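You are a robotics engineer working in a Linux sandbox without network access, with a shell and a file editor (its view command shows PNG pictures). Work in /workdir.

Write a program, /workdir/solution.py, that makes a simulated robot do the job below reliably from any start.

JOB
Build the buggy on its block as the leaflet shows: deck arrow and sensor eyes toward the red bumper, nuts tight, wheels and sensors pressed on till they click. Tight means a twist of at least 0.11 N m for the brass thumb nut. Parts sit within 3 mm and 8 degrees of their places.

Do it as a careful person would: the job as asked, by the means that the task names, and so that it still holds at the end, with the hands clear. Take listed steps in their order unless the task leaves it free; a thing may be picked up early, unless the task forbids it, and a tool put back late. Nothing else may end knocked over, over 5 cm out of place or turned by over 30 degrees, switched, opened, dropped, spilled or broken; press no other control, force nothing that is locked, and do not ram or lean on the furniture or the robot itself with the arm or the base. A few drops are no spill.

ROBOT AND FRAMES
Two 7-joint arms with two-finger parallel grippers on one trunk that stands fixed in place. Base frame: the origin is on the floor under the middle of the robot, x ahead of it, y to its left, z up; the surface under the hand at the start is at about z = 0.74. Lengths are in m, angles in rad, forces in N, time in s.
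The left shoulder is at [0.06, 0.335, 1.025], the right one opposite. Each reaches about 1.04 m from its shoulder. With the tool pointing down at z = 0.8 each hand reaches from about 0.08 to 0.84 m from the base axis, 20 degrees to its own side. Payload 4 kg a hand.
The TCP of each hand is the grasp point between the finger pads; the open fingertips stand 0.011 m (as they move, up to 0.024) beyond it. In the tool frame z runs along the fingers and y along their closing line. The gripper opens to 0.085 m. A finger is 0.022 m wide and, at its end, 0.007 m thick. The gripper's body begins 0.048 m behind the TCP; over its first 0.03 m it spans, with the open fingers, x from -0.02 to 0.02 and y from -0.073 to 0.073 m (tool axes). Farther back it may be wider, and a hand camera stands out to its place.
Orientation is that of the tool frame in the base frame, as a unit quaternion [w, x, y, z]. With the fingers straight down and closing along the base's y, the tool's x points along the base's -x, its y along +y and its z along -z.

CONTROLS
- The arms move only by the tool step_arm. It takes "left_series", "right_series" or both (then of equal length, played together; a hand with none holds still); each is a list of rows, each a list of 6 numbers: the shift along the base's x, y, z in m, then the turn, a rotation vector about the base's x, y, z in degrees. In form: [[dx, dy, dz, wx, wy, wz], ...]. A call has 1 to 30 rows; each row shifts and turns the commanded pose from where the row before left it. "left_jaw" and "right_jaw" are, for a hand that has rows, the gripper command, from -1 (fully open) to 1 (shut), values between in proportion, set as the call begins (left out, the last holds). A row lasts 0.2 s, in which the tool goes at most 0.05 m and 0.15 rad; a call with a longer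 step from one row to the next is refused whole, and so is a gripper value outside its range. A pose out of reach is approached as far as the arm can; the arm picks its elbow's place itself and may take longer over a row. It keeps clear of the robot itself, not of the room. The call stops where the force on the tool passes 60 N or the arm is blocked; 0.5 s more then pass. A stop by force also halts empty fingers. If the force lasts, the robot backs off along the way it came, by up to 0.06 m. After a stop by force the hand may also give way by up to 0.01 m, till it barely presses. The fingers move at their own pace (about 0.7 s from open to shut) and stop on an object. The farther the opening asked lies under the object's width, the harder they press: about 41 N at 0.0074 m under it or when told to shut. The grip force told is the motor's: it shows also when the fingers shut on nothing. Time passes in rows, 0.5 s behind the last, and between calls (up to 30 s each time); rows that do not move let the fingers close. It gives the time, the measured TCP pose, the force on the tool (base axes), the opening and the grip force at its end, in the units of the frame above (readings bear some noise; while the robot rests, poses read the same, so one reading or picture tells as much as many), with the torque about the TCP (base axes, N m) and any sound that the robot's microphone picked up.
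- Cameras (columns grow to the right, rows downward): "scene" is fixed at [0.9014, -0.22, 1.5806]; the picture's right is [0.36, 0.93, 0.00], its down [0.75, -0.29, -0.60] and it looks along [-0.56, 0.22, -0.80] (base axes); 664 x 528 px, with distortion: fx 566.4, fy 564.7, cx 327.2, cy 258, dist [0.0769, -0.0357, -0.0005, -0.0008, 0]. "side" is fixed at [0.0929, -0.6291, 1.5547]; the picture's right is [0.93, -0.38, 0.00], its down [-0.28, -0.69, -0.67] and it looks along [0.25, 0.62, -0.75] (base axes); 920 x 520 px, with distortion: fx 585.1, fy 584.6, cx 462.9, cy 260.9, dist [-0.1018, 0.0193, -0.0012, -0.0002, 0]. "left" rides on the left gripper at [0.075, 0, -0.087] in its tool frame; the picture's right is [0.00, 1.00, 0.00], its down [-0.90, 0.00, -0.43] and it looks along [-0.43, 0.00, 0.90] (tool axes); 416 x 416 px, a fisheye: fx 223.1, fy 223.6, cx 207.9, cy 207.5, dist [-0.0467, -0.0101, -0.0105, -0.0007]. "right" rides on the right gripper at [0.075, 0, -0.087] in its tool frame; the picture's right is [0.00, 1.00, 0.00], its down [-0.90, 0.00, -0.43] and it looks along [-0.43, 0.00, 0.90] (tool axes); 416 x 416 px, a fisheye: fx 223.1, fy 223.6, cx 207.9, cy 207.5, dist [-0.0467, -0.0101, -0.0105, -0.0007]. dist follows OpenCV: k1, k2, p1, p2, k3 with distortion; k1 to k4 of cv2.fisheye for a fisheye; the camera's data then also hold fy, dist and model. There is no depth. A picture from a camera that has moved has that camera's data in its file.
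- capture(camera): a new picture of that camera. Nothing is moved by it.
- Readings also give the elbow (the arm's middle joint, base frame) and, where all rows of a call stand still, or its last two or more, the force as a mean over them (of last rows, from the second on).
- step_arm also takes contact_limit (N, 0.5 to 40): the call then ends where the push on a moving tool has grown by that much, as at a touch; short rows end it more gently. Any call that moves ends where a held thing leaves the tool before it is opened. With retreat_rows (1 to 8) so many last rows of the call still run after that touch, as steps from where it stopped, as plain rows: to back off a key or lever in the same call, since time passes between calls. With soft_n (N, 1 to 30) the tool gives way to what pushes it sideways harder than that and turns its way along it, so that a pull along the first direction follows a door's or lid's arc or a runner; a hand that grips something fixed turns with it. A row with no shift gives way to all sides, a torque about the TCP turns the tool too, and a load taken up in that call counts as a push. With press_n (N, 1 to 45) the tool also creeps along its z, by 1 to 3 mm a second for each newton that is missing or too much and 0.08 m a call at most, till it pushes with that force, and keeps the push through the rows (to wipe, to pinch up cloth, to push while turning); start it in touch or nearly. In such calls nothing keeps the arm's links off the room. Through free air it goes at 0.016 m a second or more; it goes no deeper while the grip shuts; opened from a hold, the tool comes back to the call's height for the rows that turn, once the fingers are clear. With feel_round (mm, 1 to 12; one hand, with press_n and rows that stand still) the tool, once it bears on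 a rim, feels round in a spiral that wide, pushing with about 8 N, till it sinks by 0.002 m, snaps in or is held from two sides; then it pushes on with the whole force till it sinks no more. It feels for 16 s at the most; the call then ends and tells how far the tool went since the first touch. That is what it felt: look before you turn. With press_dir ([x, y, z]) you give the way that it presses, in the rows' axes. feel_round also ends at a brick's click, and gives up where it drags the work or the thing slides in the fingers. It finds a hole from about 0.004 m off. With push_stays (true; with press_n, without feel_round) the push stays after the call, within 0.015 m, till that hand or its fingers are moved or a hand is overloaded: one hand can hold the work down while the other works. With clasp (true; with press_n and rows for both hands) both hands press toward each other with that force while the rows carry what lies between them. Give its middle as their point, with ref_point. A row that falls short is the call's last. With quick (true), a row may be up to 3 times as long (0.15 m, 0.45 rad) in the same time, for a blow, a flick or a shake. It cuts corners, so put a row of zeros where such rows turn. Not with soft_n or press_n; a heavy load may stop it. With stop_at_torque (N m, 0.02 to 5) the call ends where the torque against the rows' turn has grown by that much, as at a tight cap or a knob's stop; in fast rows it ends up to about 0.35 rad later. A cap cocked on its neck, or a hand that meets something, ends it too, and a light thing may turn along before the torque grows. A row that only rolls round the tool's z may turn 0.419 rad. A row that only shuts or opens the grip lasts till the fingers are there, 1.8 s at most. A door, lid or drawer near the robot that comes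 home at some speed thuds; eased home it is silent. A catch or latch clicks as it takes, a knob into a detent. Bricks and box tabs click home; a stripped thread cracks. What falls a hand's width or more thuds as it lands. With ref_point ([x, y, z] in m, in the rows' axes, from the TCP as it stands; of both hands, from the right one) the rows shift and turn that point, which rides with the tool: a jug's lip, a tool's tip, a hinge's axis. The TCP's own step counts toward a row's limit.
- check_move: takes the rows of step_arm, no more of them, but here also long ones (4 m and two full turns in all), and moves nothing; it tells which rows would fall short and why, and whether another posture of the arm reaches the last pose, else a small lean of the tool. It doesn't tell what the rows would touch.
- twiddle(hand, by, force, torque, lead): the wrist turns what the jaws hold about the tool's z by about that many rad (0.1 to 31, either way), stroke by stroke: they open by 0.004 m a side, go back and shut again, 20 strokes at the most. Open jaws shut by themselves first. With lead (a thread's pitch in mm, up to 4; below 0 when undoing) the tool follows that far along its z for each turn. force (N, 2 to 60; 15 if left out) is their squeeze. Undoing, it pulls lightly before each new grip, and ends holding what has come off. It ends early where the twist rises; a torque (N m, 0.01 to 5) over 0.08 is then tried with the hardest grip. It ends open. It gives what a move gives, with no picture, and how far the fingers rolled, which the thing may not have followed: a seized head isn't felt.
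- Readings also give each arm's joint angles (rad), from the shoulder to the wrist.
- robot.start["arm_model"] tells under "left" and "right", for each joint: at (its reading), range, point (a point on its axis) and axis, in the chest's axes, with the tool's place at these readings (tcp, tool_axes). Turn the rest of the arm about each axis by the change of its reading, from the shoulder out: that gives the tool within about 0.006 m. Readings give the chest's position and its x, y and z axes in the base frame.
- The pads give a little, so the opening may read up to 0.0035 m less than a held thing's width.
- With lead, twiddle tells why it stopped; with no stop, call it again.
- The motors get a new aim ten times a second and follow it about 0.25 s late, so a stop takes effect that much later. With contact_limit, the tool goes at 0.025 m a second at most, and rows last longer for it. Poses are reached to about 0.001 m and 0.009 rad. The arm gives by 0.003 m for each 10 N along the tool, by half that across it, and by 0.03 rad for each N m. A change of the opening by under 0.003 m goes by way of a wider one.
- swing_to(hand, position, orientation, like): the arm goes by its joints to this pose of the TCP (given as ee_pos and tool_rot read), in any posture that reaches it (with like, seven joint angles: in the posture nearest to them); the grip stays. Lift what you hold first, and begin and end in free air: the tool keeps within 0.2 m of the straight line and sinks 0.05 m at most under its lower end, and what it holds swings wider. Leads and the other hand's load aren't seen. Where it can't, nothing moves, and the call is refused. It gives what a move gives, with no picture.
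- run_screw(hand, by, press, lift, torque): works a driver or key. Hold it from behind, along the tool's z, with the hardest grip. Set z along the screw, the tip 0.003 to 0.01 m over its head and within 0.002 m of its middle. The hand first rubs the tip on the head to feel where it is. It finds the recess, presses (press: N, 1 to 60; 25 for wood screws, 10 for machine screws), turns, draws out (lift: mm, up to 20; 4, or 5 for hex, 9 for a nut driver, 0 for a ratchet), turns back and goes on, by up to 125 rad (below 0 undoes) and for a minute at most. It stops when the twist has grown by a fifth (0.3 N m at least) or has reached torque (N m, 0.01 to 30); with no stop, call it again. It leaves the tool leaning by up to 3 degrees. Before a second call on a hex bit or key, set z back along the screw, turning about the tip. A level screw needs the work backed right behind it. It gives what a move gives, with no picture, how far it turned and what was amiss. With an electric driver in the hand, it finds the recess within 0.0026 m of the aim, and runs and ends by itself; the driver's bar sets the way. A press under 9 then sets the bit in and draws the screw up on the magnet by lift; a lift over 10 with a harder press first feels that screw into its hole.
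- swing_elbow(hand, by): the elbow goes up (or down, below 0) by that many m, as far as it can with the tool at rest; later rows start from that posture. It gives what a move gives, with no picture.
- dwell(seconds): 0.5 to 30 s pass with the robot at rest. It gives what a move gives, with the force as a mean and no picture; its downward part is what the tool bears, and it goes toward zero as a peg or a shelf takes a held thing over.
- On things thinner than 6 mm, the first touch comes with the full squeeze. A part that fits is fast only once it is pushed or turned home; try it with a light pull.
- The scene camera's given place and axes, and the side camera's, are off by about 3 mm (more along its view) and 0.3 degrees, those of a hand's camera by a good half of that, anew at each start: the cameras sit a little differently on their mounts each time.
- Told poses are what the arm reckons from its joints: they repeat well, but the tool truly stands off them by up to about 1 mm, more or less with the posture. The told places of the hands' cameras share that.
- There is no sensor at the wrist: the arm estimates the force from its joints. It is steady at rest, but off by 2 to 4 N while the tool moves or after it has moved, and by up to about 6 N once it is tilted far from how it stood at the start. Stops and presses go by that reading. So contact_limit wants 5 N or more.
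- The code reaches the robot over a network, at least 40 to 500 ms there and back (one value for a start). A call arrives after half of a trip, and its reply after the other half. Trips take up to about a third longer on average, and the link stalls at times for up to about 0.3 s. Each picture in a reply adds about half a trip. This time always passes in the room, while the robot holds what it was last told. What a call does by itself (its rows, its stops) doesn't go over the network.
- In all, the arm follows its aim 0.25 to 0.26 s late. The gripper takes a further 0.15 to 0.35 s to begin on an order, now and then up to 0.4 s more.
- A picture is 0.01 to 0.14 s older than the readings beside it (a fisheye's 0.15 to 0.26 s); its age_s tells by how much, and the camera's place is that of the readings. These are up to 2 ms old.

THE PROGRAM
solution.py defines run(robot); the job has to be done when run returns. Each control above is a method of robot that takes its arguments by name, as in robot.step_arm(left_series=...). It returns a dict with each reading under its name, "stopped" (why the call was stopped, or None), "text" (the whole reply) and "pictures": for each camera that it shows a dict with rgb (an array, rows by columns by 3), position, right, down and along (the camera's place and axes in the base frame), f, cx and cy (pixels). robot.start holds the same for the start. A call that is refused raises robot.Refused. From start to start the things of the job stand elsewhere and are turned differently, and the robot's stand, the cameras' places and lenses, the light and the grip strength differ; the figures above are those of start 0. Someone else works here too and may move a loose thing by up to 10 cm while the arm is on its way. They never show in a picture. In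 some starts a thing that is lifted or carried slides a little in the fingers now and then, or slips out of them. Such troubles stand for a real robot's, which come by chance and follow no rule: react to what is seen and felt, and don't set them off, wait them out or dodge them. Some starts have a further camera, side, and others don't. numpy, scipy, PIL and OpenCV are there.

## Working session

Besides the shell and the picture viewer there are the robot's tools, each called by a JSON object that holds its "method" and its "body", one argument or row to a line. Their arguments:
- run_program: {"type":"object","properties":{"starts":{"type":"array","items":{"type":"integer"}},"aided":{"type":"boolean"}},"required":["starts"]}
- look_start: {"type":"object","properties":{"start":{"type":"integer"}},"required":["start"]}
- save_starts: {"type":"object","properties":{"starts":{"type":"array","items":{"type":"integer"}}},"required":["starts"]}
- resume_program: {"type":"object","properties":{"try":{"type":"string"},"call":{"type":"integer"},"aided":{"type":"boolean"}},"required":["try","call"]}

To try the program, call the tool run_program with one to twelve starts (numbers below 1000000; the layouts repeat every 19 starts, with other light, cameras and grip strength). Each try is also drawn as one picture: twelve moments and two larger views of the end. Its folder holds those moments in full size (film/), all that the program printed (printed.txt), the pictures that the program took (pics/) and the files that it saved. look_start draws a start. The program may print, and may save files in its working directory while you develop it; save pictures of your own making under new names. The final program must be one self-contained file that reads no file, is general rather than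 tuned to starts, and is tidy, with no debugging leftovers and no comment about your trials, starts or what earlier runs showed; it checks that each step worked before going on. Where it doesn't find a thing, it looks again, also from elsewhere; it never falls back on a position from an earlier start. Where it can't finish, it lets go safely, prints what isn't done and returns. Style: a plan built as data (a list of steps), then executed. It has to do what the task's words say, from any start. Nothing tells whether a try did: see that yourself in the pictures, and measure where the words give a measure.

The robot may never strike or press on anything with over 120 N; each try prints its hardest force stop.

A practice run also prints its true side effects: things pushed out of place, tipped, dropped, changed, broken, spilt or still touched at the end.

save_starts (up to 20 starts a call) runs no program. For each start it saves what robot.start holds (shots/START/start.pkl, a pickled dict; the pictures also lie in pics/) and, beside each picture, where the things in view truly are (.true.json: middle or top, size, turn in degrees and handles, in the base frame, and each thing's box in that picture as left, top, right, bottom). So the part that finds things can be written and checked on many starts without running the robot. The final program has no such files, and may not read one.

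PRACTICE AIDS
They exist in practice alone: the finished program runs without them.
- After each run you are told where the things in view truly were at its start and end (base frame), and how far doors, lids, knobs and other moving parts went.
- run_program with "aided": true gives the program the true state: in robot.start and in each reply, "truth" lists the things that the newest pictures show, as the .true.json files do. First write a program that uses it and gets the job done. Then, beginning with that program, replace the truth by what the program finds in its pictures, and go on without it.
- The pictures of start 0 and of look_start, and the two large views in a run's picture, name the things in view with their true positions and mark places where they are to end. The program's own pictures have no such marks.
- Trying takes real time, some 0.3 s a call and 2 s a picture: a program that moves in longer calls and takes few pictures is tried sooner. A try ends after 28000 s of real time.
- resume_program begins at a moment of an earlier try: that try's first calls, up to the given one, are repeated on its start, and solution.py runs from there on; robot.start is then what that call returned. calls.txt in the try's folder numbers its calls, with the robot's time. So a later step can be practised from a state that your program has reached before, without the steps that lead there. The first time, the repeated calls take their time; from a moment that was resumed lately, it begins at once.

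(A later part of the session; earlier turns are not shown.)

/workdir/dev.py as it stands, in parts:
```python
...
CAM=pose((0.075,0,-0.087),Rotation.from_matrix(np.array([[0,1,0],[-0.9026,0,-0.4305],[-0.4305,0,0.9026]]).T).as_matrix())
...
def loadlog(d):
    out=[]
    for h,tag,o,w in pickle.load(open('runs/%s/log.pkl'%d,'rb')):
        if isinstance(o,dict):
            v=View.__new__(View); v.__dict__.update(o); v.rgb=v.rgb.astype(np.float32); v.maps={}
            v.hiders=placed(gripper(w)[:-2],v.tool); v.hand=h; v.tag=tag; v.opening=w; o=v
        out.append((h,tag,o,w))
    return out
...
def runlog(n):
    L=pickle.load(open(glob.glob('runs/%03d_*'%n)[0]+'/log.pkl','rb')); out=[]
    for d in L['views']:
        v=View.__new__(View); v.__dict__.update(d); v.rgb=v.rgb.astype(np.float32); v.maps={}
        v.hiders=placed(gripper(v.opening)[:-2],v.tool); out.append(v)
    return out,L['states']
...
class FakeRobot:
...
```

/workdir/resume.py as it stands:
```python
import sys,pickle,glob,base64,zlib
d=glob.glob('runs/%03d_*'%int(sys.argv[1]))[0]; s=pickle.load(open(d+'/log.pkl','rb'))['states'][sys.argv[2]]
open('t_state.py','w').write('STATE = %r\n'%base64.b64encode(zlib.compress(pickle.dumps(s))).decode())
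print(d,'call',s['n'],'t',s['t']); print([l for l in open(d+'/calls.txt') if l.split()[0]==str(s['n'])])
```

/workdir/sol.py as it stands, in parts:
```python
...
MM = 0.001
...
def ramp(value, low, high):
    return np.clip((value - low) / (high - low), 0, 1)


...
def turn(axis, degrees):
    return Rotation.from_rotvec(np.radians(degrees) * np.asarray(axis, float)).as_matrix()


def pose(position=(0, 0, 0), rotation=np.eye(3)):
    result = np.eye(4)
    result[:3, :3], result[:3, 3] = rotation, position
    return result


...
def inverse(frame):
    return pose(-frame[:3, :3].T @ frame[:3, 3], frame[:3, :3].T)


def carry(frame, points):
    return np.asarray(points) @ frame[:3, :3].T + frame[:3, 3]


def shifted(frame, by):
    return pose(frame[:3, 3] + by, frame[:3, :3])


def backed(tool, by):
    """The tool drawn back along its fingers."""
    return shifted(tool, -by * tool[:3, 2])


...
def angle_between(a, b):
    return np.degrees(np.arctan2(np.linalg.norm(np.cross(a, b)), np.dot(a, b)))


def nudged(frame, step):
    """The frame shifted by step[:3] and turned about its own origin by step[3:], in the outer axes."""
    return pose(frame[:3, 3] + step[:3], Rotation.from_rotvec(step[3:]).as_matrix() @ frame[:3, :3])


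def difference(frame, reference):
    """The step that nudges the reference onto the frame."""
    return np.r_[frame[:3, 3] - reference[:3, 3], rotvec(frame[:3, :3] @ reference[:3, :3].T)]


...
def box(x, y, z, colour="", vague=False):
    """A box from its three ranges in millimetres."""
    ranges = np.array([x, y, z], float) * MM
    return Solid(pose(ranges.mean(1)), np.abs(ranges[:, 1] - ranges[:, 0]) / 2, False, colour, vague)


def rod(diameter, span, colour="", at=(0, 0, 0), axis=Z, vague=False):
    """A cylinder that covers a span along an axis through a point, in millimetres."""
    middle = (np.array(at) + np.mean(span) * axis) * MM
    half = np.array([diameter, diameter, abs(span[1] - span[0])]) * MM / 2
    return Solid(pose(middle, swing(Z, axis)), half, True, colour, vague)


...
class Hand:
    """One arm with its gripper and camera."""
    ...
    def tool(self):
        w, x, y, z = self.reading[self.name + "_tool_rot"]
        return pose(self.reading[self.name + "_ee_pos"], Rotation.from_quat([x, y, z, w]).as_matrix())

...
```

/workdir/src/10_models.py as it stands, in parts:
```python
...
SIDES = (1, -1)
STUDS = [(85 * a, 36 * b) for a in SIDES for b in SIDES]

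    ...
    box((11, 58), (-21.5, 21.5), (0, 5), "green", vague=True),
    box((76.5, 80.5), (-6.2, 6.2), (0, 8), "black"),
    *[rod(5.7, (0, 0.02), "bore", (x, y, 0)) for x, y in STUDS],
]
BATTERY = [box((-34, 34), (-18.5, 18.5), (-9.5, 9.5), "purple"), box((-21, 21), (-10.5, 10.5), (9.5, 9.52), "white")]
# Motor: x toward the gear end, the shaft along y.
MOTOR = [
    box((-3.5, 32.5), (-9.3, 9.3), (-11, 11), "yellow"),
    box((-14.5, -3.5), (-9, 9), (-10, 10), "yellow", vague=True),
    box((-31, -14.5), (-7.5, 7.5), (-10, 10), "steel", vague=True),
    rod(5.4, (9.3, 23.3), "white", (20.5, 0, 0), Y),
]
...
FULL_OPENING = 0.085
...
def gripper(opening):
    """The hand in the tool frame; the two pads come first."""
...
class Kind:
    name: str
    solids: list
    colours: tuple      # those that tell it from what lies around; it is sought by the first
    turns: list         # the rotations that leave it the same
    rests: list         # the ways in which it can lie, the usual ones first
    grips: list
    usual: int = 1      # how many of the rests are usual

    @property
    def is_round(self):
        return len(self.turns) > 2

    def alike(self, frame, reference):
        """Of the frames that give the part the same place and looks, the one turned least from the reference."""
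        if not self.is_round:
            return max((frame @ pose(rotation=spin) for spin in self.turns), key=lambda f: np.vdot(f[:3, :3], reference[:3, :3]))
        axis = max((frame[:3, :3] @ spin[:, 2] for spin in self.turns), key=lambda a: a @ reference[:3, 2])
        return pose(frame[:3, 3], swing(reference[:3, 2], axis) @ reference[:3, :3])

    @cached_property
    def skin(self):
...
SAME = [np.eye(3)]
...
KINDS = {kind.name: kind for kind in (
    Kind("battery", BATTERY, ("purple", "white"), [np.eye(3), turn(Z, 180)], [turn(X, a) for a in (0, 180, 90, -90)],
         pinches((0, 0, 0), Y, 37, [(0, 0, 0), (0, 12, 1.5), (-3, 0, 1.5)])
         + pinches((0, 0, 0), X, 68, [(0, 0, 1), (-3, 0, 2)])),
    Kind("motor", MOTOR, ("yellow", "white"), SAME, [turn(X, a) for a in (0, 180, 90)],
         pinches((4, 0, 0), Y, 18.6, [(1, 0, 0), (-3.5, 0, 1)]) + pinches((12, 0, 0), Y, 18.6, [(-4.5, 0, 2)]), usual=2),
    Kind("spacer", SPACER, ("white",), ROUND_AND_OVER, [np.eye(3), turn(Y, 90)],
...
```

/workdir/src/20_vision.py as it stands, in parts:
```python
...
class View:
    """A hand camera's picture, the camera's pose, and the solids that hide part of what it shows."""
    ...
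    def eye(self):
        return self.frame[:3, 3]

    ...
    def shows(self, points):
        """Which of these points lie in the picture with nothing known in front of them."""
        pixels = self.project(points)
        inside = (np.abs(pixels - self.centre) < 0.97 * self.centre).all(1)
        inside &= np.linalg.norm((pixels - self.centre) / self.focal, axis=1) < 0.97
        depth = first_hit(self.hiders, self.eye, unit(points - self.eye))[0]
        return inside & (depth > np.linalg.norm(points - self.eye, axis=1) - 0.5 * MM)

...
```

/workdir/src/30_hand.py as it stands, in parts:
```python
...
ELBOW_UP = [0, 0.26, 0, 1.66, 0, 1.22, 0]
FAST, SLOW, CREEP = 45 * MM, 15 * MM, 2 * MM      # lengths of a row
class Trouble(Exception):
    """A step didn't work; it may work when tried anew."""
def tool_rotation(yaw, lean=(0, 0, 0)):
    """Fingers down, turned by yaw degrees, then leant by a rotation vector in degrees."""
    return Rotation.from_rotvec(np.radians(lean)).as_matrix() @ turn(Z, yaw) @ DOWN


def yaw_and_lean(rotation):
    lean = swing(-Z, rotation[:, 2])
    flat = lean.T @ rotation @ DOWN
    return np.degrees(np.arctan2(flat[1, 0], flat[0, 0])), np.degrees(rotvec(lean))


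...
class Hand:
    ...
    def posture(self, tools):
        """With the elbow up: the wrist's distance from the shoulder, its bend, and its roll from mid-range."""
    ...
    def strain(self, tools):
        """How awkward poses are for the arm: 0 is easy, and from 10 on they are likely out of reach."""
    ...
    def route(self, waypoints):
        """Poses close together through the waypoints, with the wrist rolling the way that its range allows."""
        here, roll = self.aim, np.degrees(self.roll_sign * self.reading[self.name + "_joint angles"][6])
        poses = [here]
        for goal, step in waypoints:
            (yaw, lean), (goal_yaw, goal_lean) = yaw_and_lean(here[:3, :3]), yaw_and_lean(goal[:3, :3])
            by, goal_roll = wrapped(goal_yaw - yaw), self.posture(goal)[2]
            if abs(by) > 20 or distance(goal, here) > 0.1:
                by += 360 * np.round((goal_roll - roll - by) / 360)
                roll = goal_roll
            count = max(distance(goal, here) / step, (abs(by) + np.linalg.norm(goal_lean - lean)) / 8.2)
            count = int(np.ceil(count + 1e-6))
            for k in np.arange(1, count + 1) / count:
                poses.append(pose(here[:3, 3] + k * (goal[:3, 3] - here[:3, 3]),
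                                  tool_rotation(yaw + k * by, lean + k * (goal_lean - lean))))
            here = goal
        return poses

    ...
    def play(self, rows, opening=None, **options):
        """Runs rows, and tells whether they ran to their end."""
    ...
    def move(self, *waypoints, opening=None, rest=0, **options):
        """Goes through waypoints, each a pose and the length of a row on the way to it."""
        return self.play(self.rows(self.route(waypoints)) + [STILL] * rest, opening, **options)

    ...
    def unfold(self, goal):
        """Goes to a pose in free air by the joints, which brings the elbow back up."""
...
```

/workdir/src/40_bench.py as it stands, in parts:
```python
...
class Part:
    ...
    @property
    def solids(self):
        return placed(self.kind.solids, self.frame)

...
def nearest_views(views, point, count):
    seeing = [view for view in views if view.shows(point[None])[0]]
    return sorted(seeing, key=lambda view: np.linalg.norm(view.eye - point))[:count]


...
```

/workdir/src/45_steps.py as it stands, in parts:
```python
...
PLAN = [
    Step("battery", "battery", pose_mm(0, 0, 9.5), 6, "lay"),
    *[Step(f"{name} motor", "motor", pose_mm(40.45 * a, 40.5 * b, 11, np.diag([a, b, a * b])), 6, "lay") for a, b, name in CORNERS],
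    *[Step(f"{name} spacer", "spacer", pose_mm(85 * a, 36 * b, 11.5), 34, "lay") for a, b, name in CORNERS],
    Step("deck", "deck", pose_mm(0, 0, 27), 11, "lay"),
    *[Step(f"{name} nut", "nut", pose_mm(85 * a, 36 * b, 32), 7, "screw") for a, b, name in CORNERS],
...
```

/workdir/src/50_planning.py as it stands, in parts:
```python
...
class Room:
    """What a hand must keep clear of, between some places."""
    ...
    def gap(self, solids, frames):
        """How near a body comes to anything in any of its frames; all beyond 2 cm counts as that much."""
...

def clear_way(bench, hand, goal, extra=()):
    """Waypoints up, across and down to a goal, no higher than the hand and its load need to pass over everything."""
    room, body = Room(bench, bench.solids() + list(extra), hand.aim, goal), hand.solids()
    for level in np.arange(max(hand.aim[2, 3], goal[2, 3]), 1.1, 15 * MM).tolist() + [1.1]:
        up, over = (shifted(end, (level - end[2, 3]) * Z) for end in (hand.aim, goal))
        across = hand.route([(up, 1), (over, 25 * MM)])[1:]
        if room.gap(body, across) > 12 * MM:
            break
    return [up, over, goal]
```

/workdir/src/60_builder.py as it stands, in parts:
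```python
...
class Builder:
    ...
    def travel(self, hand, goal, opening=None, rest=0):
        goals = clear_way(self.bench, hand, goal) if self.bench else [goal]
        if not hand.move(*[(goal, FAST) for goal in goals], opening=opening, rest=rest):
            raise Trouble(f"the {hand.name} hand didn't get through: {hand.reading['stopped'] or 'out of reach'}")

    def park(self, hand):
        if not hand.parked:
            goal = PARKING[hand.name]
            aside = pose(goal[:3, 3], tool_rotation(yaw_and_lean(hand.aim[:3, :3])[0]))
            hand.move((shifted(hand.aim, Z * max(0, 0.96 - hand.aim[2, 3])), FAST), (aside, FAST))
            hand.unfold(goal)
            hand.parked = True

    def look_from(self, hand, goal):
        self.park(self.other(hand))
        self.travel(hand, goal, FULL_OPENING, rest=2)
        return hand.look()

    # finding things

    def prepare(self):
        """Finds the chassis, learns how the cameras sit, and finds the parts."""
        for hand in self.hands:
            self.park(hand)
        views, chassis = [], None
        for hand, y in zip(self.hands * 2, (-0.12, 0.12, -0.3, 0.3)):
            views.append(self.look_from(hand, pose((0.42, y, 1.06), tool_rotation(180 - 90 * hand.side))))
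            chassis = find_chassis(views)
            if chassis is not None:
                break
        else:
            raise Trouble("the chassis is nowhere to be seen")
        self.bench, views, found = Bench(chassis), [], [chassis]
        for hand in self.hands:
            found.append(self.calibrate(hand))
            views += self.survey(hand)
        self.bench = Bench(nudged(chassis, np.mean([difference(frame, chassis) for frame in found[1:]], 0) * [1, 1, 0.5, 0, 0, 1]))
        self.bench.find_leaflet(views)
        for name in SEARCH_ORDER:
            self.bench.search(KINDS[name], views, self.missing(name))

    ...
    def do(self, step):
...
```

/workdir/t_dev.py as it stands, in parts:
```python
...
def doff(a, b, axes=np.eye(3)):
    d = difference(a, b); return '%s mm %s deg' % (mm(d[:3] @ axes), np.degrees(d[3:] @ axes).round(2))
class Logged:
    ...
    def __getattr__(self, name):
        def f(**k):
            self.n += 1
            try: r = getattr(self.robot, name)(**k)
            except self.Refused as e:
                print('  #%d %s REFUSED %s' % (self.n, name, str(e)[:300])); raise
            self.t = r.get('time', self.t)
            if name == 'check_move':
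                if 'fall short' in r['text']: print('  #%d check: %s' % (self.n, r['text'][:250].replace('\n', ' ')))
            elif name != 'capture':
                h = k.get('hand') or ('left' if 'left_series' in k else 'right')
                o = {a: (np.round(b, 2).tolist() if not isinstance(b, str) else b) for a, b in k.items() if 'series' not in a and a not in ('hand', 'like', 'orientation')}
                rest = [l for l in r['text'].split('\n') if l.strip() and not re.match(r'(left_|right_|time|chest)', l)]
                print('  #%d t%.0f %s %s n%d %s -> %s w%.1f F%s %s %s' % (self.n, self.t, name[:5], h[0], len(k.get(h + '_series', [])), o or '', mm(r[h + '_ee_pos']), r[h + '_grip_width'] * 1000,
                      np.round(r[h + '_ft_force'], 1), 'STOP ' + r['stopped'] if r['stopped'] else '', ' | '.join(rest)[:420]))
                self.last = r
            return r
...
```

View /workdir/v/a.png

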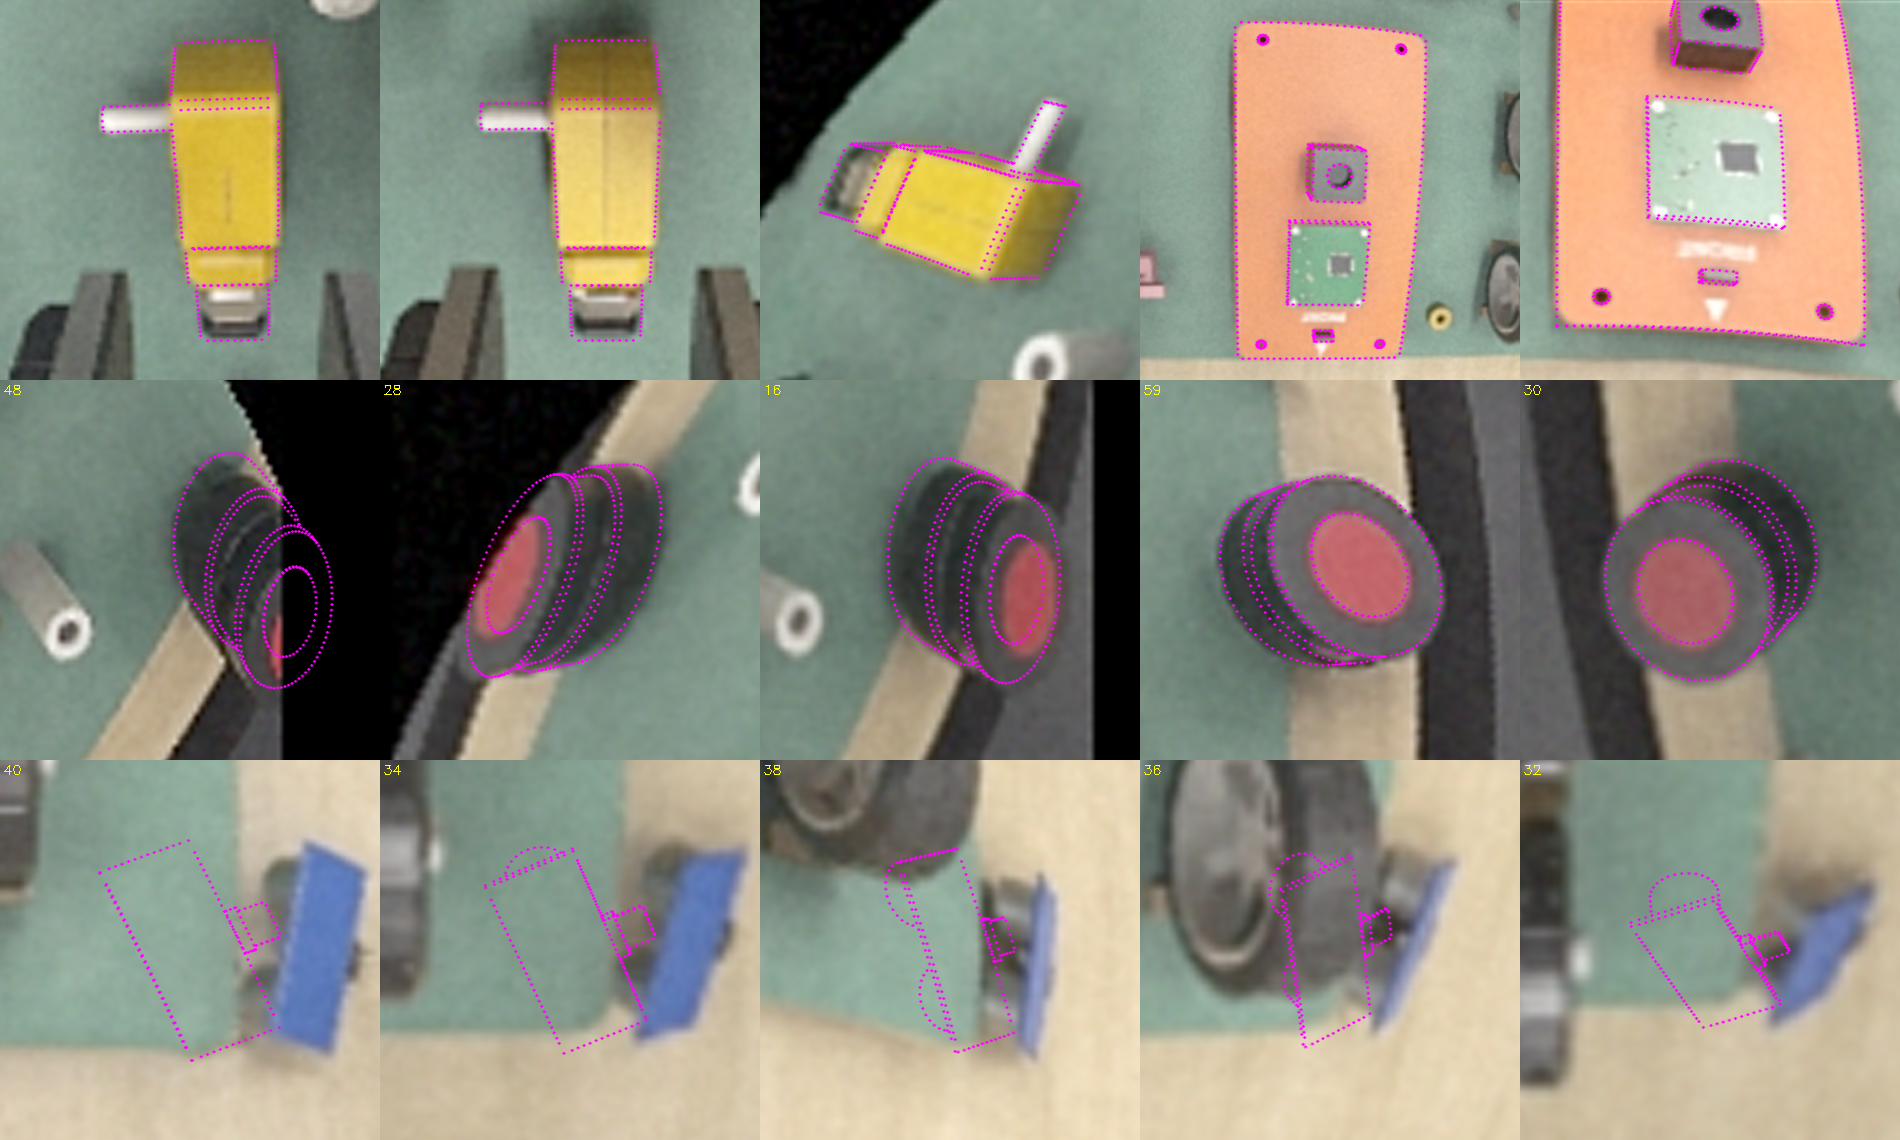

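```bash
cd /workdir && python - <<'E'
p='src/10_models.py'; s=open(p).read()
s=s.replace("STUDS = [(85 * a, 36 * b)","STUDS = [(86 * a, 36 * b)")
s=s.replace('''    box((76.5, 80.5), (-6.2, 6.2), (0, 8), "black"),
    *[rod(5.7, (0, 0.02), "bore", (x, y, 0)) for x, y in STUDS],''','''    box((76.4, 80.4), (-5.6, 5.6), (0, 7.5), "black"),
    rod(12, (25, 25.02), "bore", (-18, 0, 0)),
    *[rod(5.2, (0, 0.02), "bore", (x, y, 0)) for x, y in STUDS],''')
s=s.replace('''BATTERY = [box((-34, 34), (-18.5, 18.5), (-9.5, 9.5), "purple"), box((-21, 21), (-10.5, 10.5), (9.5, 9.52), "white")]''','''# Battery: its three boxes leave out the bevels; x points away from its black end.
BATTERY = [
    box((-34, 34), (-15.3, 15.3), (-6.3, 6.3), "purple"),
    box((-30.8, 30.8), (-18.5, 18.5), (-6.3, 6.3), "purple"),
    box((-30.8, 30.8), (-15.3, 15.3), (-9.5, 9.5), "purple"),
    box((-34.02, -34), (-15.3, 15.3), (-6.3, 6.3), "black"),
    box((-20.2, 20.2), (-11.15, 11.15), (9.5, 9.52), "white"),
]''')
s=s.replace('''    box((-3.5, 32.5), (-9.3, 9.3), (-11, 11), "yellow"),
    box((-14.5, -3.5), (-9, 9), (-10, 10), "yellow", vague=True),
    box((-31, -14.5), (-7.5, 7.5), (-10, 10), "steel", vague=True),
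    rod(5.4, (9.3, 23.3), "white", (20.5, 0, 0), Y),''','''    box((-4, 31.7), (-9.35, 9.35), (-9.8, 9.8), "yellow"),
    box((-2.8, 30.5), (-9.35, 9.35), (-11, 11), "yellow"),
    box((-14.5, -4), (-9, 9), (-10, 10), "yellow", vague=True),
    box((-32.5, -14.5), (-7.5, 7.5), (-10, 10), "steel", vague=True),
    rod(5, (9.35, 23.3), "white", (21.1, 0, 0), Y),''')
s=s.replace('''BATTERY, ("purple", "white"), [np.eye(3), turn(Z, 180)],''','''BATTERY, ("purple", "white", "black"), SAME,''')
s=s.replace("Y, 18.6,","Y, 18.8,")
open(p,'w').write(s)
p='src/45_steps.py'; s=open(p).read()
s=s.replace("85 * a","86 * a").replace("61 * a","61.5 * a")
open(p,'w').write(s)
p='src/40_bench.py'; s=open(p).read()
s=s.replace('''    seeing = [view for view in views if view.shows(point[None])[0]]
    return sorted(seeing, key=lambda view: np.linalg.norm(view.eye - point))[:count]''','''    """The views that show a point best: from near, and not at the rim of the picture."""
    def poorness(view):
        return np.linalg.norm(point - view.eye) * (1 + ramp(angle_between(point - view.eye, view.frame[:3, 2]), 38, 52))

    return sorted((view for view in views if view.shows(point[None])[0]), key=poorness)[:count]''')
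open(p,'w').write(s)
p='src/50_planning.py'; s=open(p).read()
s=s.replace('''def clear_way(''','''def plan_close_looks(bench, hands, point, count):
    """A hand, and its poses for so many close and slanted views of a point from different sides."""
    room, body, best = Room(bench, bench.solids(), pose(point)), gripper(FULL_OPENING), None
    for hand in hands:
        tools = []
        for yaw in range(0, 360, 20):
            leans = [backed(pose(point, tool_rotation(yaw) @ turn(Y, lean)), back) for lean in (-20, 0, 20) for back in (0.05, 0.08)]
            tools += [tool for tool in leans if hand.strain(tool) < 5 and room.gap(body, [tool]) > 10 * MM][:1]
        merit = len(tools) - 3 * hand.parked - sum(hand.strain(tool) for tool in tools) / 5
        if tools and (best is None or merit > best[0]):
            best = merit, hand, sorted(tools, key=lambda tool: hand.posture(tool)[2])
    if best is None:
        raise Trouble("no hand gets a close look")
    _, hand, tools = best
    return hand, [tools[round(k)] for k in np.linspace(0.1, 0.9, count) * (len(tools) - 1)]


def clear_way(''')
open(p,'w').write(s)
p='src/60_builder.py'; s=open(p).read()
s=s.replace('''            aside = pose(goal[:3, 3], tool_rotation(yaw_and_lean(hand.aim[:3, :3])[0]))
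            hand.move((shifted(hand.aim, Z * max(0, 0.96 - hand.aim[2, 3])), FAST), (aside, FAST))
            hand.unfold(goal)
''','''            arrived = hand.move((shifted(hand.aim, Z * max(0, 0.96 - hand.aim[2, 3])), FAST), (goal, FAST))
            if not arrived or np.abs(hand.joints - ELBOW_UP).max() > 0.8:
                hand.unfold(goal)
''')
s=s.replace('''(-0.12, 0.12, -0.3, 0.3)):
            views.append(self.look_from(hand, pose((0.42, y, 1.06), tool_rotation(180 - 90 * hand.side))))''','''(-0.07, 0.1, -0.3, 0.3)):
            views.append(self.look_from(hand, pose((0.48, y, 1.06), tool_rotation(180))))''')
s=s.replace('''    # finding things
''','''    def look_closely(self, point, count=2):
        hand, tools = plan_close_looks(self.bench, self.hands, point, count)
        return [self.look_from(hand, tool) for tool in tools]

    # finding things
''')
open(p,'w').write(s)
p='src/30_hand.py'; s=open(p).read()
s=s.replace('''    def solids(self):''','''    @property
    def joints(self):
        return np.array(self.reading[self.name + "_joint angles"])

    def solids(self):''').replace('''self.roll_sign * self.reading[self.name + "_joint angles"][6]''','self.roll_sign * self.joints[6]')
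open(p,'w').write(s)
p='t_dev.py'; s=open(p).read()
s=s.replace("not re.match(r'(left_|right_|time|chest)', l)]","not re.match(r'(left_|right_|time|chest|stopped|left joints|right joints)', l)]")
s=s.replace("'STOP ' + r['stopped'] if","'STOP ' + r['stopped'][11:75] if")
open(p,'w').write(s)
E
cat > t_main.py <<'E'
def main(B):
    b=B.bench
    b.loose+=[Part(KINDS['scanner'],pose((.2214,-.0445,.7489))),Part(KINDS['sonar'],pose((.59,-.285,.755),turn(Z,170)@turn(Y,90)))]
    h=B.hands[1]
    B.travel(h,pose((0.45,0.0,0.9),tool_rotation(100)))
    for d in [(0,0,-3)]*6+[(0.5,0,-3),(0,0,-3),(0,0.5,-3),(0,0,-3),(0,0,-1),(0,0,-1),(0,0,-1),(0,0,0),(0.3,0,0),(0.3,0,0),(0.3,0,0),(0,0,-3),(0,0,-3)]:
        h.play([[*(np.array(d)*MM),0,0,0]]); print('STICT',d,doff(h.tool,h.aim))
    for p in ((.585,-.285,.75),(.2214,-.0445,.765),(.512,.216,.778),(.597,-.124,.745),(0.39,-0.28,0.77)):
        B.look_closely(np.array(p),5)
    for step in list(B.to_do):
        if PLAN.index(step) >= 10: break
        B.do(step)
E
python resume.py 7 end; ./build.sh t_dev.py t_state.py t_main.py
```

```text
runs/007_start0 call 168 t 374.4
['168 374.8 s capture\n']
```

{"method": "resume_program", "body": {
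  "try": "007_start0",
  "call": 168
}}

```text
start 0: the program ran to its end; ended at 677 s after 141 calls; force stops 0; side effects: none; picture: runs/008_start0/film.png
truly, at the start (base frame, m): purple drive battery middle [0.343, 0.095, 0.757], turned -138.0 degrees; yellow gear motor middle [0.361, 0.209, 0.759], turned 90.0 degrees; white deck spacer middle [0.279, -0.005, 0.759], turned 147.0 degrees; yellow gear motor middle [0.429, 0.209, 0.759], turned 90.0 degrees; white deck spacer middle [0.231, -0.103, 0.759], turned 84.0 degrees; yellow gear motor middle [0.361, 0.315, 0.759], turned -90.0 degrees; white deck spacer middle [0.508, -0.073, 0.759], turned 5.0 degrees; yellow gear motor middle [0.429, 0.315, 0.759], turned -90.0 degrees; white deck spacer middle [0.402, 0.155, 0.759], turned -139.0 degrees; orange buggy deck middle [0.39, -0.202, 0.776], turned -90.0 degrees; white-rimmed road wheel middle [0.512, 0.216, 0.778], turned -90.0 degrees; white-rimmed road wheel middle [0.512, 0.311, 0.778], turned -90.0 degrees; white-rimmed road wheel middle [0.512, -0.154, 0.778], turned -90.0 degrees; white-rimmed road wheel middle [0.512, -0.249, 0.778], turned -90.0 degrees; brass thumb nut middle [0.597, -0.124, 0.745], turned 77.0 degrees; brass thumb nut middle [0.244, -0.305, 0.753], turned 5.0 degrees
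truly, at the end (base frame, m): purple drive battery middle [0.431, 0.028, 0.784], turned 86.0 degrees; yellow gear motor middle [0.38, -0.01, 0.786], turned 86.0 degrees; white deck spacer middle [0.389, -0.056, 0.786], turned 170.0 degrees; yellow gear motor middle [0.475, -0.015, 0.786], turned 87.0 degrees; white deck spacer middle [0.4, 0.115, 0.786], turned 65.0 degrees; white deck spacer middle [0.461, -0.061, 0.786], turned -42.0 degrees; yellow gear motor middle [0.481, 0.065, 0.786], turned -94.0 degrees; white deck spacer middle [0.472, 0.111, 0.786], turned -117.0 degrees; orange buggy deck middle [0.43, 0.028, 0.812], turned -94.0 degrees; white-rimmed road wheel middle [0.512, 0.216, 0.778], turned -90.0 degrees; white-rimmed road wheel middle [0.512, 0.311, 0.778], turned -90.0 degrees; white-rimmed road wheel middle [0.512, -0.154, 0.778], turned -90.0 degrees; white-rimmed road wheel middle [0.512, -0.249, 0.778], turned -90.0 degrees; brass thumb nut middle [0.597, -0.124, 0.745], turned 77.0 degrees; brass thumb nut middle [0.244, -0.305, 0.753], turned 5.0 degrees; brass thumb nut middle [0.478, -0.352, 0.745], turned 82.0 degrees
.8 121.2 853.4] y87 l[-3. -0.] off aim [0.4 3.1 1.9] mm [-0.07 -0.11  0.23] deg [  8.  30. -30. 112.  19.  41.  44.]
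 buggy [-0.1  0.  -0.1] mm [-0.01 -0.03 -0.06] deg (430.1 27.6 775.6) yaw -93.6 tilt 0.3 0.48695991833184593 1320
DONE rear right spacer [ 0.8  0.2 -0. ] mm [-0.13  0.05 -0.  ] deg
STATE s9 call 293 t 650.6
STEP 9 deck
 plan deck (389.7 -202.2 765.9) yaw -90.0 tilt 0.1 0.1s left cost 0.1 grip 0.0 m5 pick [ 389.7 -184.1  794.2] y90 l[-0. -0.] place [431.   45.8 830.9] y86 l[-0. -0.]
  #294 t655 step_ l n11 {'left_jaw': 0.15} -> [ 389.8 -181.7  839.9] w36.5 F[ 1.6  2.  -0.9]  
  #295 look 34 pick [ 389.8 -181.7  839.9] y90 l[-0.  0.] off aim [0.1 2.4 0.7] mm [-0.2   0.11 -0.15] deg [ 46.  53. -23.  65.  20.  65.  21.]
 locate True [ 0.   0.7 -0.1] mm [-0.    0.01  0.01] deg (389.8 -201.5 765.8) yaw -90.0 tilt 0.0
  #296 t657 step_ l n2  -> [ 389.7 -180.3  825.3] w36.5 F[ 0.5  1.7 -0.4]  
  #297 t659 step_ l n8 {'contact_limit': 8} -> [ 389.8 -180.4  795.4] w36.5 F[ 0.1  1.3 -1.1]  
  #298 t661 step_ l n1 {'left_jaw': 1.0} -> [ 389.9 -180.5  795.9] w25.9 F[1.4 1.7 0.1]  
  #299 t662 step_ l n2  -> [ 389.8 -180.8  816. ] w25.9 F[ 1.   1.  -2.1]  
  #300 t665 step_ l n11  -> [431.2  49.2 857.8] w25.9 F[ 2.5  0.5 -1.9]  
  #301 look 35 bring [431.2  49.2 857.8] y87 l[-0.  0.] off aim [0.2 3.3 1.9] mm [-0.26  0.19  0.22] deg [ 19.  36. -26.  98.  19.  50.  39.]
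 buggy [0. 0. 0.] mm [0. 0. 0.] deg (430.1 27.6 775.6) yaw -93.6 tilt 0.3 0.0 0
 load [ 0.3 -0.2  0.9] mm [-0.19 -0.15 -0.2 ] deg 0.8470999385344439
STATE i9 call 301 t 665.1
  #302 t667 step_ l n2  -> [431.1  52.1 850.3] w25.9 F[ 1.6  0.6 -2.4]  
  #303 t668 step_ l n1  -> [431.2  49.7 849.7] w25.9 F[ 1.   0.8 -2.1]  
  #304 t669 step_ l n1  -> [430.8  49.  850.7] w25.9 F[ 0.5  1.4 -1.3]  
  #305 t670 step_ l n1  -> [431.   49.6 849.6] w25.9 F[0.7 0.5 0.1]  
  #306 t673 step_ l n9 {'contact_limit': 6} -> [431.1  49.3 832.4] w25.9 F[ 3.  -1.   1.9]  
 inserted short -1.1 [ 0.1  0.2 -1.1] mm [0.01 0.04 0.18] deg
  #307 t674 step_ l n1 {'left_jaw': 0.23} -> [430.9  49.5 832. ] w33.1 F[2.2 0.7 0.7]  
  #308 t676 step_ l n6  -> [430.8  49.5 877.2] w33.1 F[ 1.6  0.1 -1.8]  
  #309 look 36 do [430.8  49.5 877.2] y86 l[-0. -0.] off aim [0.4 2.8 1.3] mm [-0.23  0.15  0.03] deg [ 19.  34. -27.  97.  19.  52.  40.]
 buggy [-3. -0. -0.] mm [-0.   0.  -0.2] deg (427.1 27.5 775.6) yaw -93.8 tilt 0.3 0.07446414339340644 1078
DONE deck [-0.7  2.6 -1.5] mm [-0.19  0.12  0.24] deg
STATE end call 309 t 676.2
```

```bash
cd /workdir; grep STICT runs/008_start0/printed.txt | cut -c1-90; sed -n '/^STATE s6/,/^STATE s9/p' runs/008_start0/printed.txt | grep -vE "look|STATE" | cut -c1-200
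```

```text
STICT (0, 0, -3) [ 0.1  0.9 -0.6] mm [-0.1   0.24 -0.02] deg
STICT (0, 0, -3) [ 0.3  0.8 -0.4] mm [-0.1   0.24 -0.02] deg
STICT (0, 0, -3) [ 0.2  0.6 -0.4] mm [-0.1   0.24 -0.02] deg
STICT (0, 0, -3) [ 0.4  0.6 -0.6] mm [-0.1   0.24 -0.02] deg
STICT (0, 0, -3) [ 0.6  0.4 -0.2] mm [-0.1   0.24 -0.02] deg
STICT (0, 0, -3) [ 1.5  1.1 -0.4] mm [-0.1   0.24 -0.02] deg
STICT (0.5, 0, -3) [ 1.   0.7 -0.6] mm [-0.1   0.24 -0.02] deg
STICT (0, 0, -3) [0.9 1.  0.3] mm [-0.1   0.24 -0.02] deg
STICT (0, 0.5, -3) [ 0.1  0.8 -0.2] mm [-0.1   0.24 -0.02] deg
STICT (0, 0, -3) [ 0.   0.7 -0.2] mm [-0.1   0.24 -0.02] deg
STICT (0, 0, -1) [0.4 0.8 0.3] mm [-0.1   0.24 -0.02] deg
STICT (0, 0, -1) [0.  0.9 0. ] mm [-0.1   0.24 -0.02] deg
STICT (0, 0, -1) [0.  0.7 0.2] mm [-0.1   0.24 -0.02] deg
STICT (0, 0, 0) [0.  0.7 0.3] mm [-0.1   0.24 -0.02] deg
STICT (0.3, 0, 0) [0.9 0.6 0.1] mm [-0.1   0.24 -0.02] deg
STICT (0.3, 0, 0) [0.6 0.6 0. ] mm [-0.1   0.24 -0.02] deg
STICT (0.3, 0, 0) [0.3 0.6 0.1] mm [-0.1   0.24 -0.02] deg
STICT (0, 0, -3) [ 0.4  1.4 -0.4] mm [-0.1   0.24 -0.02] deg
STICT (0, 0, -3) [ 0.6  1.  -0.4] mm [-0.1   0.24 -0.02] deg
STEP 6 front right spacer
 plan spacer (278.9 -5.1 759.4) yaw -90.0 tilt 0.0 2.4s right cost 0.4 grip 0.3 m5 pick [276.9  -8.6 781.1] y-120 l[-0.  0.] place [393.  -60.3 809. ] y-94 l[-0. -0.]
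  #244 t544 step_ r n17 {'right_jaw': 0.48} -> [274.6  -8.5 826.2] w22.3 F[0.8 2.8 0.5]  
 locate True [-0.2  0.1 -0. ] mm [-0. -0.  0.] deg (278.7 -5.0 759.4) yaw -90.0 tilt 0.0
  #246 t546 step_ r n2  -> [275.5  -8.1 811.1] w22.3 F[ 0.4 -0.2 -0.4]  
  #247 t548 step_ r n8 {'contact_limit': 8} -> [275.6  -8.1 781.7] w22.3 F[ 0.4  1.3 -0.7]  
  #248 t550 step_ r n1 {'right_jaw': 1.0} -> [275.6  -8.  781.7] w12.0 F[ 0.2  0.8 -0.5]  
  #249 t551 step_ r n2  -> [275.   -8.6 801.5] w12.0 F[ 0.1 -0.8  1.8]  
  #250 t554 step_ r n9  -> [391.2 -60.6 856.6] w12.0 F[ 0.6  0.  -0.2]  
 buggy [0.2 0.4 0.1] mm [-0.07 -0.05 -0.09] deg (434.8 27.6 775.7) yaw -93.7 tilt 0.2 0.4993015508249032 1349
 load [-0.8 -0.  -0.2] mm [ 0.05 -0.61  0.  ] deg 0.4338335328249309
  #252 t556 step_ r n2  -> [391.1 -58.9 847.4] w12.0 F[1.6 1.1 0.2]  
  #253 t557 step_ r n1  -> [393.1 -59.5 847.6] w12.0 F[ 0.6  0.4 -0.7]  
  #254 t558 step_ r n1  -> [392.9 -59.3 847.8] w12.0 F[-0.2 -0.9 -0.1]  
  #255 t559 step_ r n1  -> [392.6 -58.9 848. ] w12.0 F[ 0.3  0.1 -0.8]  
  #256 t561 step_ r n21 {'contact_limit': 6} -> [393.3 -59.7 839.1] w12.0 F[ 0.5 -0.5 -1.1] STOP row 7 (right hand): the force on the tool changed by as much as  
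  #257 t581 step_ r n5 {'press_n': 10, 'press_dir': [0.0, -0.0, -1.0], 'feel_round': 3} -> [388.7 -60.3 807.5] w12.0 F[ 3.5 -5.6  9.6]  the right tool went since the first touch: [-0.0042, -0.001, -0.
 inserted short -2.0 [-4.3 -0.9 -2. ] mm [-0.08  0.07 -0.  ] deg
  #258 t583 step_ r n1 {'right_jaw': 0.55} -> [388.7 -60.3 807.6] w18.7 F[ 1.   1.  -1.7]  
  #259 t585 step_ r n6  -> [386.6 -56.5 848.2] w18.7 F[ 1.3  2.7 -1.3]  
 buggy [-1.4 -0.5  0.1] mm [-0.04 -0.02 -0.04] deg (433.4 27.1 775.8) yaw -93.8 tilt 0.2 0.27906145945458805 1404
DONE front right spacer [ 0.1 -2.3  0. ] mm [ 0.09 -0.01  0.  ] deg
STEP 7 rear left spacer
 plan spacer (401.8 154.9 759.4) yaw -90.0 tilt 0.0 1.4s right cost 0.3 grip 0.3 m5 pick [403.8 158.3 781.1] y-120 l[-0.  0.] place [475.2 114.7 808.8] y-94 l[-0. -0.]
  #261 t590 step_ r n9 {'right_jaw': 0.48} -> [404.3 158.5 826.3] w22.1 F[2.1 1.7 0. ]  
 locate True [-0.1 -0.  -0. ] mm [-0.  0.  0.] deg (401.7 154.8 759.4) yaw -90.0 tilt 0.0
  #263 t592 step_ r n2  -> [404.4 158.2 811.4] w22.1 F[ 1.4  0.6 -1.1]  
  #264 t594 step_ r n8 {'contact_limit': 8} -> [404.3 158.4 781.6] w22.1 F[ 1.4  1.1 -0.8]  
  #265 t596 step_ r n1 {'right_jaw': 1.0} -> [404.3 158.5 782. ] w11.3 F[ 1.1  1.  -0.8]  
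  #266 t597 step_ r n2  -> [404.1 158.3 801.9] w11.3 F[1.5 0.4 1.2]  
  #267 t600 step_ r n9  -> [475.7 114.9 858.4] w11.3 F[ 1.5  1.7 -0.3]  
 buggy [-3.6 -0.7 -0. ] mm [-0.    0.    0.11] deg (429.9 26.5 775.8) yaw -93.7 tilt 0.2 0.4606163769320993 345
 load [-0.1 -0.1  0. ] mm [ 0.01 -0.15  0.  ] deg 0.2735607276688501
  #269 t602 step_ r n2  -> [472.3 114.4 848.5] w11.3 F[ 1.3  0.2 -0.2]  
  #270 t603 step_ r n1  -> [471.6 115.4 848.5] w11.3 F[0.8 1.1 1.1]  
  #271 t604 step_ r n1  -> [471.4 115.3 848.5] w11.3 F[1.1 0.7 0.7]  
  #272 t605 step_ r n1  -> [472.  114.1 848.6] w11.3 F[0.3 1.  0.3]  
  #273 t610 step_ r n21 {'contact_limit': 6} -> [471.8 114.5 808.6] w11.3 F[1.2 2.5 0.9]  
 inserted short -1.1 [ 0.2 -0.1 -1.1] mm [ 0.24 -0.54  0.  ] deg
  #274 t612 step_ r n1 {'right_jaw': 0.57} -> [471.8 114.4 808.6] w18.5 F[0.5 2.6 0.3]  
  #275 t614 step_ r n6  -> [471.4 113.8 853.5] w18.5 F[0.6 1.4 0.8]  
 buggy [ 0.2 -0.3 -0. ] mm [-0.   -0.   -0.03] deg (430.0 26.2 775.8) yaw -93.7 tilt 0.2 0.46569742450038304 442
DONE rear left spacer [-0.4  0.  -0.1] mm [-0.01 -0.06  0.  ] deg
STEP 8 rear right spacer
 plan spacer (230.7 -103.0 759.4) yaw -90.0 tilt 0.0 0.4s left cost 0.6 grip 0.0 m5 pick [ 230.7 -103.   781.1] y105 l[-0.  0.] place [399.6 114.4 808.6] y86 l[-0. -0.]
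  #277 t620 step_ r n18  -> [ 420.4 -538.5 1061.5] w18.5 F[ 0.9  0.2 -0.6]  
  #278 t626 step_ l n22 {'left_jaw': 0.48} -> [ 230.9 -100.2  826.6] w22.3 F[1.1 0.4 0.6]  
 locate True [ 0.2  0.  -0. ] mm [ 0. -0. -0.] deg (230.9 -103.0 759.4) yaw -90.0 tilt 0.0
  #280 t628 step_ l n2  -> [ 231.2 -100.2  811.8] w22.3 F[ 0.6 -0.2 -0.3]  
  #281 t630 step_ l n8 {'contact_limit': 8} -> [230.8 -99.9 781.8] w22.3 F[ 0.7  1.1 -0.6]  
  #282 t632 step_ l n1 {'left_jaw': 1.0} -> [230.9 -99.9 782.1] w11.3 F[-0.1  0.9 -0.4]  
  #283 t633 step_ l n2  -> [231.6 -99.8 801.8] w11.3 F[ 0.8 -0.6 -1.9]  
  #284 t636 step_ l n12  -> [400.2 117.4 856.7] w11.3 F[-0.5  1.1  1.1]  
 buggy [ 0.1  1.4 -0.1] mm [-0.03 -0.05  0.12] deg (430.2 27.5 775.7) yaw -93.6 tilt 0.3 0.5093136549859242 1323
 load [-0.8  0.2 -0.1] mm [ 0.11 -1.94  0.  ] deg 0.5333787784601061
  #286 t639 step_ l n3  -> [400.  121.5 847.8] w11.3 F[ 1.4  0.4 -2.4]  
  #287 t640 step_ l n1  -> [400.  119.7 848.3] w11.3 F[ 1.7 -0.2 -1.9]  
  #288 t641 step_ l n1  -> [400.2 118.2 848.4] w11.3 F[ 1.3  0.1 -0.1]  
  #289 t642 step_ l n1  -> [400.  119.1 848.5] w11.3 F[ 0.1  0.4 -0.8]  
  #290 t647 step_ l n21 {'contact_limit': 6} -> [399.9 118.5 808.7] w11.3 F[ 1.1 -0.6 -0.9]  
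 inserted short -0.5 [ 0.  -0.1 -0.5] mm [ 0.06  0.06 -0.  ] deg
  #291 t648 step_ l n1 {'left_jaw': 0.57} -> [399.6 118.9 808.6] w18.5 F[-0.1 -0.1 -2.5]  
  #292 t651 step_ l n6  -> [399.8 121.2 853.4] w18.5 F[ 1.8 -0.6 -1.6]  
 buggy [-0.1  0.  -0.1] mm [-0.01 -0.03 -0.06] deg (430.1 27.6 775.6) yaw -93.6 tilt 0.3 0.48695991833184593 1320
DONE rear right spacer [ 0.8  0.2 -0. ] mm [-0.13  0.05 -0.  ] deg
```

```bash
cd /workdir && cat > e7.py <<'E'
from dev import *
vs=runlog(7)[0]+runlog(8)[0]
for hand in('right','left'):
    V_=[v for v in vs if v.hand==hand]
    rel=np.array([difference(inverse(v.tool)@v.told,CAM) for v in V_]); cam=nudged(CAM,rel.mean(0))
    print(hand,len(V_),'cam rel',(rel.mean(0)[:3]*1000).round(2),np.degrees(rel.mean(0)[3:]).round(3))
    def sd(d): d=np.array(d); return (d[:,:3].std(0)*1000).round(2),np.degrees(d[:,3:].std(0)).round(3),(d[:,:3].mean(0)*1000).round(2)
    W=[v for v in V_ if v.n<80 or (v.hand=='right' and v.n<250)]
    aim=lambda v:v.state['hands'][v.hand=='left']['aim']
    print(' reading-told',*sd([difference(v.tool,v.told@inverse(cam)) for v in V_]))
    print(' reading-aim ',*sd([difference(v.tool,aim(v)) for v in W]))
    print(' told-aim    ',*sd([difference(v.told@inverse(cam),aim(v)) for v in W]))
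v=vs[30]; print(v.told, v.tool)
S=FakeRobot().start
for n in('left','right'):
    h=Hand(FakeRobot(),n); print(inverse(h.tool)@View(S['pictures'][n]).told); print({k:v for k,v in S['pictures'][n].items() if k!='rgb'})
E
python e7.py
```

```text
right 38 cam rel [-0.32  0.07 -0.42] [-0.011  0.046  0.006]
 reading-told [0.21 0.29 0.23] [0.05  0.049 0.04 ] [0.03 0.6  0.01]
 reading-aim  [0.67 1.32 0.31] [0.123 0.103 0.132] [-0.73  0.08  0.09]
 told-aim     [0.67 1.27 0.32] [0.125 0.09  0.112] [-0.75 -0.57  0.07]
left 41 cam rel [ 0.07  0.25 -0.61] [ 0.043 -0.016  0.011]
 reading-told [0.17 0.2  0.23] [0.045 0.054 0.043] [ 0.19  0.04 -0.02]
 reading-aim  [0.43 0.41 0.32] [0.116 0.142 0.162] [-0.38 -0.54 -0.09]
 told-aim     [0.43 0.42 0.37] [0.111 0.141 0.164] [-0.54 -0.64 -0.02]
[[-0.9999 -0.0153 -0.0071  0.3694]
 [-0.0162  0.7551  0.6554  0.0925]
 [-0.0046  0.6554 -0.7553  0.8921]
 [ 0.      0.      0.      1.    ]] [[ 0.017  -0.9999 -0.0009  0.3686]
 [-0.9642 -0.0166  0.2648  0.1881]
 [-0.2648 -0.0037 -0.9643  0.8277]
 [ 0.      0.      0.      1.    ]]
[[-0.0001 -0.9024 -0.4309  0.0753]
 [ 1.     -0.0006  0.001   0.    ]
 [-0.0012 -0.4309  0.9024 -0.0878]
 [ 0.      0.      0.      1.    ]]
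{'position': array([0.4462, 0.152 , 1.1105]), 'right': array([0.0001, 1.    , 0.0012]), 'down': array([ 0.9024, -0.0006,  0.4309]), 'along': array([ 0.4309,  0.001 , -0.9024]), 'f': 223.1, 'cx': 207.9, 'cy': 207.5, 'fy': 223.6, 'dist': array([-0.0467, -0.0101, -0.0105, -0.0007]), 'model': 'fisheye', 'age_s': 0.206}
[[-0.0002 -0.9019 -0.432   0.0754]
 [ 1.     -0.0011  0.0018 -0.0009]
 [-0.0021 -0.432   0.9019 -0.0874]
 [ 0.      0.      0.      1.    ]]
{'position': array([ 0.4298, -0.3725,  1.0952]), 'right': array([-0.0018,  1.    , -0.0019]), 'down': array([0.9027, 0.0025, 0.4302]), 'along': array([ 0.4302, -0.0009, -0.9027]), 'f': 223.1, 'cx': 207.9, 'cy': 207.5, 'fy': 223.6, 'dist': array([-0.0467, -0.0101, -0.0105, -0.0007]), 'model': 'fisheye', 'age_s': 0.192}
```

```bash
cd /workdir && cat > e7.py <<'E'
from dev import *
sets={'7/8':runlog(7)[0]+runlog(8)[0]}
for s in (2,4,5): sets[s]=[v for h,t,v,w in loadlog('006_start%d'%s) if isinstance(v,View)]
for name,vs in sets.items():
  for hand in('right','left'):
    V_=[v for v in vs if v.hand==hand]
    A=np.vstack([np.c_[np.eye(3)[:,:2],v.tool[:3,:3]] for v in V_]); y=np.concatenate([v.told[:3,3]-v.tool[:3,3] for v in V_])
    x=np.linalg.lstsq(A,y,rcond=None)[0]; r=(y-A@x).reshape(-1,3)*1000
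    print(name,hand,len(V_),(x*1000).round(2),r.std(0).round(2))
    if name=='7/8' and hand=='right': print(np.array([(v.told[:3,3]-carry(v.tool,[.075,0,-.0874]))*1000 for v in V_]).round(1).T)
for s in range(8):
    R=FakeRobot(s); print(s,[((View(R.start['pictures'][n]).told[:3,3]-carry(Hand(R,n).tool,[.075,0,-.0874]))*1000).round(1) for n in('left','right')])
E
python e7.py
```

```text
7/8 right 38 [ -0.12  -0.78  75.    -0.01 -87.44] [0.16 0.2  0.21]
[[-0.2 -0.1  0.  -0.3  0.2  0.  -0.1 -0.3 -0.1  0.  -0.2 -0.3  0.1 -0.5 -0.4 -0.  -0.1  0.1 -0.  -0.3 -0.2 -0.3 -0.4 -0.1 -0.2 -0.1 -0.1 -0.2 -0.2 -0.  -0.  -0.1  0.1
  -0.  -0.1 -0.1 -0.3  0.1]
 [-1.  -1.  -0.8 -0.8 -1.1 -0.7 -0.8 -0.6 -0.8 -0.8 -0.7 -0.5 -0.7 -0.9 -0.8 -0.7 -1.  -0.5 -0.4 -1.  -0.7 -0.8 -1.  -0.6 -0.7 -0.9 -1.2 -0.8 -0.7 -0.5 -1.  -0.9 -0.6
  -0.3 -0.8 -0.9 -0.6 -0.5]
 [-0.1  0.2  0.   0.2  0.2 -0.2  0.   0.1  0.1 -0.1  0.   0.1  0.3  0.2  0.2 -0.1 -0.1  0.3 -0.1 -0.2  0.3  0.2  0.  -0.2  0.1  0.3 -0.1  0.4  0.1 -0.2 -0.4 -0.1  0.2
   0.3  0.4  0.4 -0.3 -0.3]]
7/8 left 41 [ -0.32  -0.14  75.04   0.09 -87.62] [0.17 0.21 0.22]
2 right 10 [  0.53   0.85  75.06  -0.01 -87.43] [0.2  0.25 0.2 ]
2 left 9 [  0.49   0.14  75.06   0.03 -87.56] [0.18 0.12 0.09]
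4 right 10 [ -0.2   -1.16  75.17   0.08 -87.5 ] [0.2  0.23 0.22]
4 left 9 [ -0.44  -0.39  75.09   0.01 -87.72] [0.15 0.23 0.13]
5 right 10 [  0.82  -0.65  75.07  -0.18 -87.49] [0.2  0.13 0.13]
5 left 9 [ -0.11  -0.52  75.05  -0.06 -87.69] [0.18 0.17 0.18]
0 [array([-0.3,  0. ,  0.4]), array([-0.4, -0.9,  0.1])]
1 [array([-0.5, -0.1,  0.2]), array([-0.3, -0.5, -0.3])]
2 [array([0.4, 0. , 0.3]), array([0.5, 1.1, 0.1])]
3 [array([0.2, 0.4, 0.2]), array([-0.7,  0.5,  0.1])]
4 [array([-0.7, -0.3,  0.2]), array([ 0. , -1.3, -0.1])]
5 [array([ 0.1, -0.6,  0.3]), array([ 0.5, -0.6, -0.3])]
6 [array([-0.7, -0.2,  0.2]), array([-0.4, -0.9,  0. ])]
7 [array([ 0.2, -0.5,  0.2]), array([0.8, 0.5, 0.2])]
```

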